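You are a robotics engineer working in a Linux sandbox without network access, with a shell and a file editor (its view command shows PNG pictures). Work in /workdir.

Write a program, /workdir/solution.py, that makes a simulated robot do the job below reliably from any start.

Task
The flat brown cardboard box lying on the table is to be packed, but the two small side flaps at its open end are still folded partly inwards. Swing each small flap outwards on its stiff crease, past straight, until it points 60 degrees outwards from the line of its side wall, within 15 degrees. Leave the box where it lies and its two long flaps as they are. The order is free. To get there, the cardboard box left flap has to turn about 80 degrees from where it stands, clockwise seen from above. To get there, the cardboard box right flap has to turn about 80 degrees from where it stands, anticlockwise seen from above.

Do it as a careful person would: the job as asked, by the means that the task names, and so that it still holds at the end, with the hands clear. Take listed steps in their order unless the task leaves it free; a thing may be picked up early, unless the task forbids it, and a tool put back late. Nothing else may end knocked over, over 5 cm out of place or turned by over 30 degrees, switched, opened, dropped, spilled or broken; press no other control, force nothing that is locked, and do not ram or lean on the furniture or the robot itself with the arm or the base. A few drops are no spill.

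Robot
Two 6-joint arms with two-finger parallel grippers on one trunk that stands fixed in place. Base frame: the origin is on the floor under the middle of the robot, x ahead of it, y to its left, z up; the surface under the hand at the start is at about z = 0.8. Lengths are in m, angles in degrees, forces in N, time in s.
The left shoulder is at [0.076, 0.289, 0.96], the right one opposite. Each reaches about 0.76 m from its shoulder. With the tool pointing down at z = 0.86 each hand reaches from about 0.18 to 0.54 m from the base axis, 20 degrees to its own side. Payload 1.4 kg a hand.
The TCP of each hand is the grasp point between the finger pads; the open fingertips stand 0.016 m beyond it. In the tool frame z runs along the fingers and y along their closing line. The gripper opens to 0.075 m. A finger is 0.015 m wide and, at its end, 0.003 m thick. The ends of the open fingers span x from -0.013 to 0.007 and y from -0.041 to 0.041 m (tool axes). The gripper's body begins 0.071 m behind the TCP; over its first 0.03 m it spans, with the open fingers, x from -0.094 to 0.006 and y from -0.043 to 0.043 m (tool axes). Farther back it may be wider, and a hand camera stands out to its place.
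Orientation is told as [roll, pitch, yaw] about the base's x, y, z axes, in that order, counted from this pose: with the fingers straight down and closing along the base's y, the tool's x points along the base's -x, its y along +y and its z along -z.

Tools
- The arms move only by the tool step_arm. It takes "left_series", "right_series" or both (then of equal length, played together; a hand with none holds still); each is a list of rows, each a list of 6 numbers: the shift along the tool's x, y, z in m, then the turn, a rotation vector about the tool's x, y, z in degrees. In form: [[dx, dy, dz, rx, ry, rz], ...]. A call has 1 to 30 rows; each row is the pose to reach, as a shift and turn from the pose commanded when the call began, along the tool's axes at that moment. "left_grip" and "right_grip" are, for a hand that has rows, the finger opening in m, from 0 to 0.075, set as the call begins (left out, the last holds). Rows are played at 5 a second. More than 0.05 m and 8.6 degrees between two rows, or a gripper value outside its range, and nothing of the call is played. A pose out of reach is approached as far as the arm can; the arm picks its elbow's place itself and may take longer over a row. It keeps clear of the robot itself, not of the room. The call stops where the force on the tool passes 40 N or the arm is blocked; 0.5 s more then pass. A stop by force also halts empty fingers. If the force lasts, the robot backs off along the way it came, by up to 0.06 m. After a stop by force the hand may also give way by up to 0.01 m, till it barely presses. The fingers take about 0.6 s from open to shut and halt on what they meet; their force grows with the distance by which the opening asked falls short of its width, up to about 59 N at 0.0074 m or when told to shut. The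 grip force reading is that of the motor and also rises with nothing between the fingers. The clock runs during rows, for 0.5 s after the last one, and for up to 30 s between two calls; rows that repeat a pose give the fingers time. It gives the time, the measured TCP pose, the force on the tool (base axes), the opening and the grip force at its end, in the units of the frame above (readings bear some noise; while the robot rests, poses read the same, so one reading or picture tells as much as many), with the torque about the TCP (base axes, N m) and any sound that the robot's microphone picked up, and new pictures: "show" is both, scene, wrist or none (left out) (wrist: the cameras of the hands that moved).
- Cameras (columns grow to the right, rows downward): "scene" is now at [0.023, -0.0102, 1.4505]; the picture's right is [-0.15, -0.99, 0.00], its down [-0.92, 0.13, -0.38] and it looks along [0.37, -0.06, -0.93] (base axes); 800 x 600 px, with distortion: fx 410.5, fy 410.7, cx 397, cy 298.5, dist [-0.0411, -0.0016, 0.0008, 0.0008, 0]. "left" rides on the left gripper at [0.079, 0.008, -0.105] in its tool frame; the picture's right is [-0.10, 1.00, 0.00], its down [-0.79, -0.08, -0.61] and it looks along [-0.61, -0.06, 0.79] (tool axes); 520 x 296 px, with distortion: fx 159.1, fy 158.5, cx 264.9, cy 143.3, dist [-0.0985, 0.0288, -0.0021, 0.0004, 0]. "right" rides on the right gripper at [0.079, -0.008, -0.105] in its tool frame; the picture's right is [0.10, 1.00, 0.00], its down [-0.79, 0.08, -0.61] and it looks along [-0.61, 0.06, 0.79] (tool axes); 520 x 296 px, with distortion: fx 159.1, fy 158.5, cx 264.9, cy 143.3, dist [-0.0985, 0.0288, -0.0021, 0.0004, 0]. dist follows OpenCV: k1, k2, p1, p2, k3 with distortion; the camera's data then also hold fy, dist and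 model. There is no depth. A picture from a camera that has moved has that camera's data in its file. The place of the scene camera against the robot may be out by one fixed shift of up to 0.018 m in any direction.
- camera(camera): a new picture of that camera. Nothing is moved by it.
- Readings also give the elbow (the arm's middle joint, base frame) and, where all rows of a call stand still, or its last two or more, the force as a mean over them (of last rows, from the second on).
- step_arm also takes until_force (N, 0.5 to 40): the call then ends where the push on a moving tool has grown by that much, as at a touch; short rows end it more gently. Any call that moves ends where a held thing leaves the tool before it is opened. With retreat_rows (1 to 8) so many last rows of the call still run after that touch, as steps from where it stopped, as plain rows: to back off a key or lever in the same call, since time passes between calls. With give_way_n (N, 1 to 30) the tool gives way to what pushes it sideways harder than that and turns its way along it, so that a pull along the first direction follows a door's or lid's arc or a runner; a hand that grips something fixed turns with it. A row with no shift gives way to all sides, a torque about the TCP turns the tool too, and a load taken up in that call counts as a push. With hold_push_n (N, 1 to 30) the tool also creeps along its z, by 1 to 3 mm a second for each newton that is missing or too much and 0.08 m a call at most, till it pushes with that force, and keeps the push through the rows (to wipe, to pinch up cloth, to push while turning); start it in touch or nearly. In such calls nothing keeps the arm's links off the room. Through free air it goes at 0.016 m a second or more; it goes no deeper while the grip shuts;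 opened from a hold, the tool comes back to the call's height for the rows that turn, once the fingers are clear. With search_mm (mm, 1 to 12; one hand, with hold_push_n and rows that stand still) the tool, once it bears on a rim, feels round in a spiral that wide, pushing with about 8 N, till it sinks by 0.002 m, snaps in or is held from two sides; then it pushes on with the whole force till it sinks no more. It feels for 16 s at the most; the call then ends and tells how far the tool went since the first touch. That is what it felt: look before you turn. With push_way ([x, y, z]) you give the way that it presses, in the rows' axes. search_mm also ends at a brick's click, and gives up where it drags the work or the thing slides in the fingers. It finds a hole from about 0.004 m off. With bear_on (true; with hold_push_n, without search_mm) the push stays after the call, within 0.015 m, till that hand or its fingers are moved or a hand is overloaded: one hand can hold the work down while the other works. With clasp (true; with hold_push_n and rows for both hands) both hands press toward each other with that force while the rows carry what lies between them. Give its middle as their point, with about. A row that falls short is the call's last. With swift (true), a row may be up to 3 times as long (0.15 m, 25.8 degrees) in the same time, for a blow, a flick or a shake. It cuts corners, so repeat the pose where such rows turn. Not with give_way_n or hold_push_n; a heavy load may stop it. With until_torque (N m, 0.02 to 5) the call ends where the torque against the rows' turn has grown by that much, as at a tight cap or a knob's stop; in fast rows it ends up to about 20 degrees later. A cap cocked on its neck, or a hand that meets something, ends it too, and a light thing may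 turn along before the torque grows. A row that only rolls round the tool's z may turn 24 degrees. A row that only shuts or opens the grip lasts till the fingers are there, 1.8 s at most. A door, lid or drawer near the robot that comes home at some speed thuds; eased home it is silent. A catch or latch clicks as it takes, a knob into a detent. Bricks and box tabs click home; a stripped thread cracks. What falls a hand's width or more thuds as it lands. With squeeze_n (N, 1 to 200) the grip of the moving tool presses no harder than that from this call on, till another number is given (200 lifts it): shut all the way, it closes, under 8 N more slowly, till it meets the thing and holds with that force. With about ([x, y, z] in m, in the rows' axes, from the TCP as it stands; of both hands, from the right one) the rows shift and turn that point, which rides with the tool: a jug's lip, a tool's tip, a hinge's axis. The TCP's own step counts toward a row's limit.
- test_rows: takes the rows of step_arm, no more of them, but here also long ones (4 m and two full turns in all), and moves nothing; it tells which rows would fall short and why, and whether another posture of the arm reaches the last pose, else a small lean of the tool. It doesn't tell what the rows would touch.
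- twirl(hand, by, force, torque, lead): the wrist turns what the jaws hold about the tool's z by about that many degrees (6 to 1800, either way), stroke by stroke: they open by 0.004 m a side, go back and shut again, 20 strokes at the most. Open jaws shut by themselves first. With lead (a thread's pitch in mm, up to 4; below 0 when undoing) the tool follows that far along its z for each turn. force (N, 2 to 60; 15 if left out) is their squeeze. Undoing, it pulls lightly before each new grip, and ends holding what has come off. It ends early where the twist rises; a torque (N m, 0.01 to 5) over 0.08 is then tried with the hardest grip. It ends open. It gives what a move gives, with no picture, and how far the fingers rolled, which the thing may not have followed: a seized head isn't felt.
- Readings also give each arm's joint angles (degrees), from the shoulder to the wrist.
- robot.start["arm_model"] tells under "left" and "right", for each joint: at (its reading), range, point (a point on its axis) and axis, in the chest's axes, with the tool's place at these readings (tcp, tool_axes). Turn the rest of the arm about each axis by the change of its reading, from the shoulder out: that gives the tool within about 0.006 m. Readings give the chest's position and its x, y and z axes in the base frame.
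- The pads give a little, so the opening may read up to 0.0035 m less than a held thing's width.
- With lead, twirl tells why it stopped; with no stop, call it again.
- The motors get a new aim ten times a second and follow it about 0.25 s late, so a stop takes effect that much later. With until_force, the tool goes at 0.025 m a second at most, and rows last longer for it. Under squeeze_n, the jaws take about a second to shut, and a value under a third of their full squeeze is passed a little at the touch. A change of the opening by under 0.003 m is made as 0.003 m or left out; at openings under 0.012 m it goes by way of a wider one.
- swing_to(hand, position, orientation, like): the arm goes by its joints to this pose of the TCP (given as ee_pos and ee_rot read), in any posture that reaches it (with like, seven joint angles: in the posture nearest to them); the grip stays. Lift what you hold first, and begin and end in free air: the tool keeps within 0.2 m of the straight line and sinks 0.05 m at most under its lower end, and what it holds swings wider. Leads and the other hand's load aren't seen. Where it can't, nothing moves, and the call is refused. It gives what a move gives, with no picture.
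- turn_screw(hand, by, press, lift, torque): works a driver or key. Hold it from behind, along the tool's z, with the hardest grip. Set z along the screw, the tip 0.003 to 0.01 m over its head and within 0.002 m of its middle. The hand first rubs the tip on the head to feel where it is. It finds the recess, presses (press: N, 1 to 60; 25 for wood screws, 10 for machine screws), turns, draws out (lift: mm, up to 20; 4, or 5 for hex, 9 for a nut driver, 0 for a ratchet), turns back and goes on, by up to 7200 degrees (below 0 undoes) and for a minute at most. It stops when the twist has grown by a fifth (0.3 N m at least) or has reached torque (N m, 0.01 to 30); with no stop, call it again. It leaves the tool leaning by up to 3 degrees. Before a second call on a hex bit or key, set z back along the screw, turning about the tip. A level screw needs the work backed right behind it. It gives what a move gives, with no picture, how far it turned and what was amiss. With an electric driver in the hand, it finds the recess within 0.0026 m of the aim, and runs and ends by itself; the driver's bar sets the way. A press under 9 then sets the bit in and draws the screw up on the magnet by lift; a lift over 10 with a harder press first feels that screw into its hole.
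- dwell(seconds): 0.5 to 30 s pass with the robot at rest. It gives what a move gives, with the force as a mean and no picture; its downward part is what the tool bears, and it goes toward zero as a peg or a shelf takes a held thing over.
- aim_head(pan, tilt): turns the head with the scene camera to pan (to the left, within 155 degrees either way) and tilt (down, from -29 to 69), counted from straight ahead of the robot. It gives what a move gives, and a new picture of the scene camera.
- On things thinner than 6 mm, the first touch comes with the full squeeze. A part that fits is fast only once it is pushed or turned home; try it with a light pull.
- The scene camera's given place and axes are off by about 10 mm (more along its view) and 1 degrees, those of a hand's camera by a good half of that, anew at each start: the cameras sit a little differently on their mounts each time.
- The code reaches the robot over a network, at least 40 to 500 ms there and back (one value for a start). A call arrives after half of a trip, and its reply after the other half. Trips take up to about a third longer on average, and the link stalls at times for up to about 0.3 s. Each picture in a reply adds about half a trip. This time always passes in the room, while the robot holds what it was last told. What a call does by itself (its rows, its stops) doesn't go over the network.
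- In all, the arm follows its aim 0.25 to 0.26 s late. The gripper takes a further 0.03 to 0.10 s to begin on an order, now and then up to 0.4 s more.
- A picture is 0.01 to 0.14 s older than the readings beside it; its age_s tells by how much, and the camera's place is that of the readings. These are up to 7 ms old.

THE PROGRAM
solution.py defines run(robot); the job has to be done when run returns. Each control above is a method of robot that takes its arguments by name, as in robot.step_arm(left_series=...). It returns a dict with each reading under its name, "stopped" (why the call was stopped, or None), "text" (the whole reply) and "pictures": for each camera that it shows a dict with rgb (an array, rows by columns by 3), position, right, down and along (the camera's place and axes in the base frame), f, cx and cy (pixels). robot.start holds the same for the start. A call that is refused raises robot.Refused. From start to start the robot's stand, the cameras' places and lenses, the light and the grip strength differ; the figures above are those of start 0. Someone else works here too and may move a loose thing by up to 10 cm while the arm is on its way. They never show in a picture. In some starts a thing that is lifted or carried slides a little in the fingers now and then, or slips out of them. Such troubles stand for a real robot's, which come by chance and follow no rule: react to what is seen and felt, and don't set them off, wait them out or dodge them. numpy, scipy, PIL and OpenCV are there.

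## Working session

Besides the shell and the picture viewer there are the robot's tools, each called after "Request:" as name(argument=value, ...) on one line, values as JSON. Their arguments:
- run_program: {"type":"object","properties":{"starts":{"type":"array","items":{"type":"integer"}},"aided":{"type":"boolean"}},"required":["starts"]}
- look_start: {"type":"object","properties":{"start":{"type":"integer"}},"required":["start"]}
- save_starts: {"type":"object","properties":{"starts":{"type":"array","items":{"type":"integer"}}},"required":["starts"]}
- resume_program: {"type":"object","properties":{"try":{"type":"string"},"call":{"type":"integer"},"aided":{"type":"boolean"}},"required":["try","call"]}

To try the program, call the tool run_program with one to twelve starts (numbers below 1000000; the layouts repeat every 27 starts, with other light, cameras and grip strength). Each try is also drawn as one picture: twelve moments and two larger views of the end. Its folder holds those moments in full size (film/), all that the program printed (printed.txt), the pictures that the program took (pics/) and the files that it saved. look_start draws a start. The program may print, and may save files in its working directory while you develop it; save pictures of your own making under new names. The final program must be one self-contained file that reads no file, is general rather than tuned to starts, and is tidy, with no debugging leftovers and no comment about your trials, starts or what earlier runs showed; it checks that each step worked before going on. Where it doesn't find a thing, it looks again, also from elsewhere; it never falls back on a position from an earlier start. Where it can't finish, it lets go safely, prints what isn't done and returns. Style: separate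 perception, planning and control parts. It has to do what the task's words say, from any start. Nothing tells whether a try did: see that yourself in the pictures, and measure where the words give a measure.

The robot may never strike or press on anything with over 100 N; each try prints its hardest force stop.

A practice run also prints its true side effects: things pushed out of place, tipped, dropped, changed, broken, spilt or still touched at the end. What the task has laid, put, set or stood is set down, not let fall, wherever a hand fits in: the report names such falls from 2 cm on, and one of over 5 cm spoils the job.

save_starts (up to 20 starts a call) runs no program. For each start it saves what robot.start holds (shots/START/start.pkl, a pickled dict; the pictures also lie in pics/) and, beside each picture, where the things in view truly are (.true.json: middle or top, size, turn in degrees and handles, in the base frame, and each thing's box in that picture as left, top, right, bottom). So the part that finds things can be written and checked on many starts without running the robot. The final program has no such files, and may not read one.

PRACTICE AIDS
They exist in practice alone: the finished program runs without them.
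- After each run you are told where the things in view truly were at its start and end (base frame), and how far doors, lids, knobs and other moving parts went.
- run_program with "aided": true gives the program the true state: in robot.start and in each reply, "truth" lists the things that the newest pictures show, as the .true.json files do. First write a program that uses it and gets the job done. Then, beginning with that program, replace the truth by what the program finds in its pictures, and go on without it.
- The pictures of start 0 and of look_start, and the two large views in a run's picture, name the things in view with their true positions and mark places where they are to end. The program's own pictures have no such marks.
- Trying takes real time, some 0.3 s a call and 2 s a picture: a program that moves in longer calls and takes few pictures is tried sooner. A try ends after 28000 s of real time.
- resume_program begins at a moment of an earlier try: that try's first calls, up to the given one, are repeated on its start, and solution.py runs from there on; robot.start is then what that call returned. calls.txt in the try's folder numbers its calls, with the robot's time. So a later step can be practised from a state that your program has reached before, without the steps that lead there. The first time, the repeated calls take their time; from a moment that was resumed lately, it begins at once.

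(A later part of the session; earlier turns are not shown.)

```bash
cd /workdir; cmp solution.py dev/final.py && echo same; grep -n -i -E "open\(|pickle|truth|debug|todo|trial|start [0-9]|import " solution.py; sed -n '/^def open_flaps/,$p' solution.py; cat runs/01[456]_*/printed.txt | grep -c -E "Setback|Not done"
```

```text
same
13:from collections import namedtuple
15:import cv2
16:import numpy as np
17:from scipy.ndimage import gaussian_filter1d
18:from scipy.optimize import least_squares
19:from scipy.spatial import ConvexHull
20:from scipy.spatial.transform import Rotation
def open_flaps(robot, arm, waiting):
    """Find the box, open the waiting flaps and strike them off; end with the arm parked."""
    guide = Guide(arm, locate_box(robot))
    try:
        for name in list(waiting):
            angle = open_flap(guide, FLAPS[name])
            waiting.remove(name)
            print(f"The {name} flap points {angle} degrees outwards.")
    finally:
        guide.withdraw()


def run(robot):
    left, right = Arm(robot, "left"), Arm(robot, "right")
    waiting = list(FLAPS)
    for _ in range(ROUNDS):
        try:
            left.park()
            right.park()
            if waiting:
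                open_flaps(robot, right, waiting)
            return
        except Trouble as trouble:
            print(f"Setback: {trouble}.")
            waiting.reverse()           # so that one stubborn flap doesn't hold up the other
    undone = [f"opening the {name} flap" for name in waiting] or ["parking the arms"]
    print(f"Not done: {' and '.join(undone)}.")
0
```

View /workdir/runs/016_start540009/film.png

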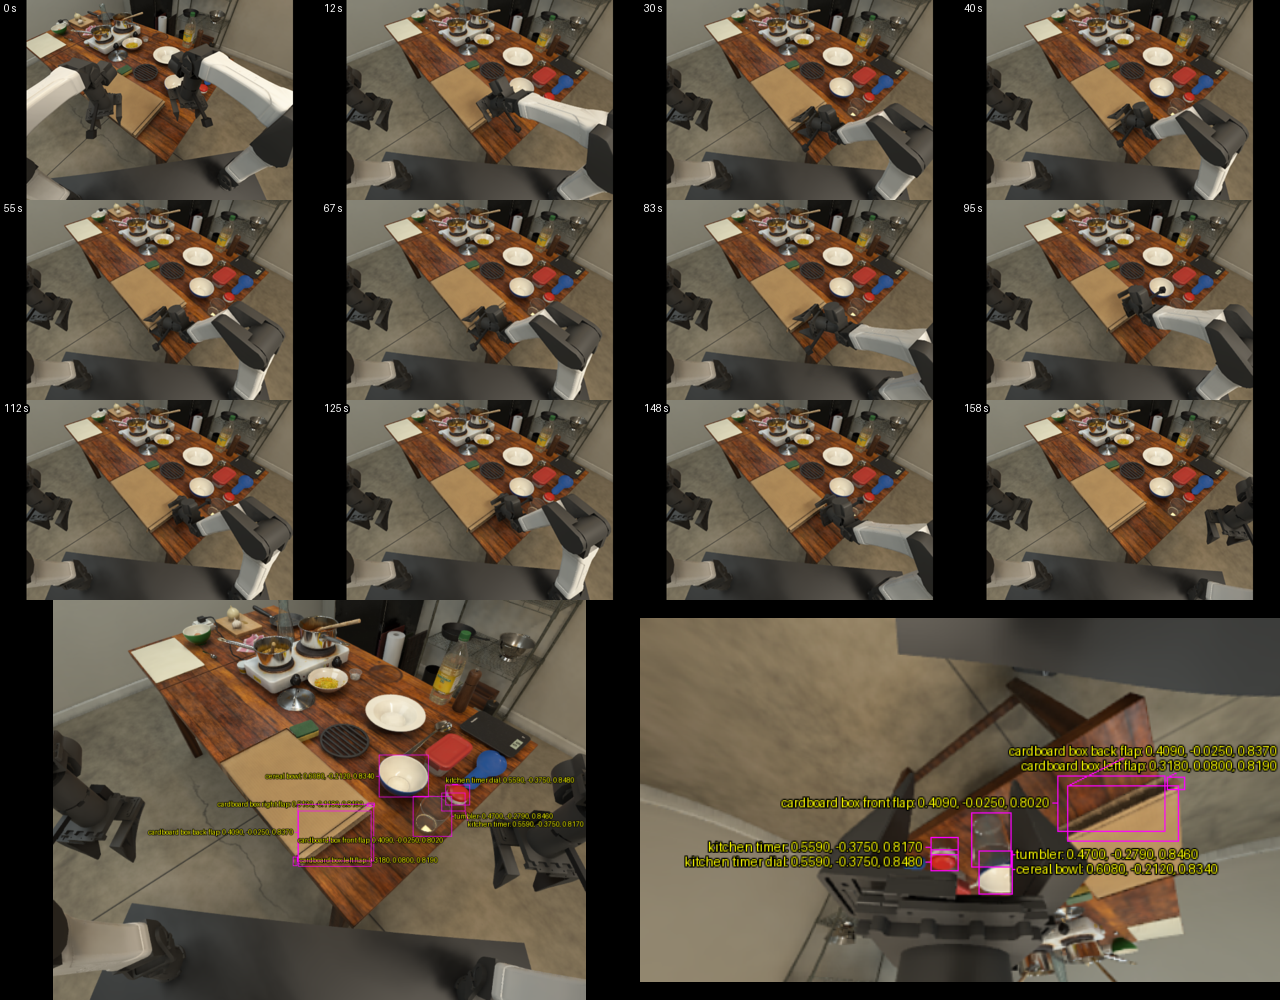

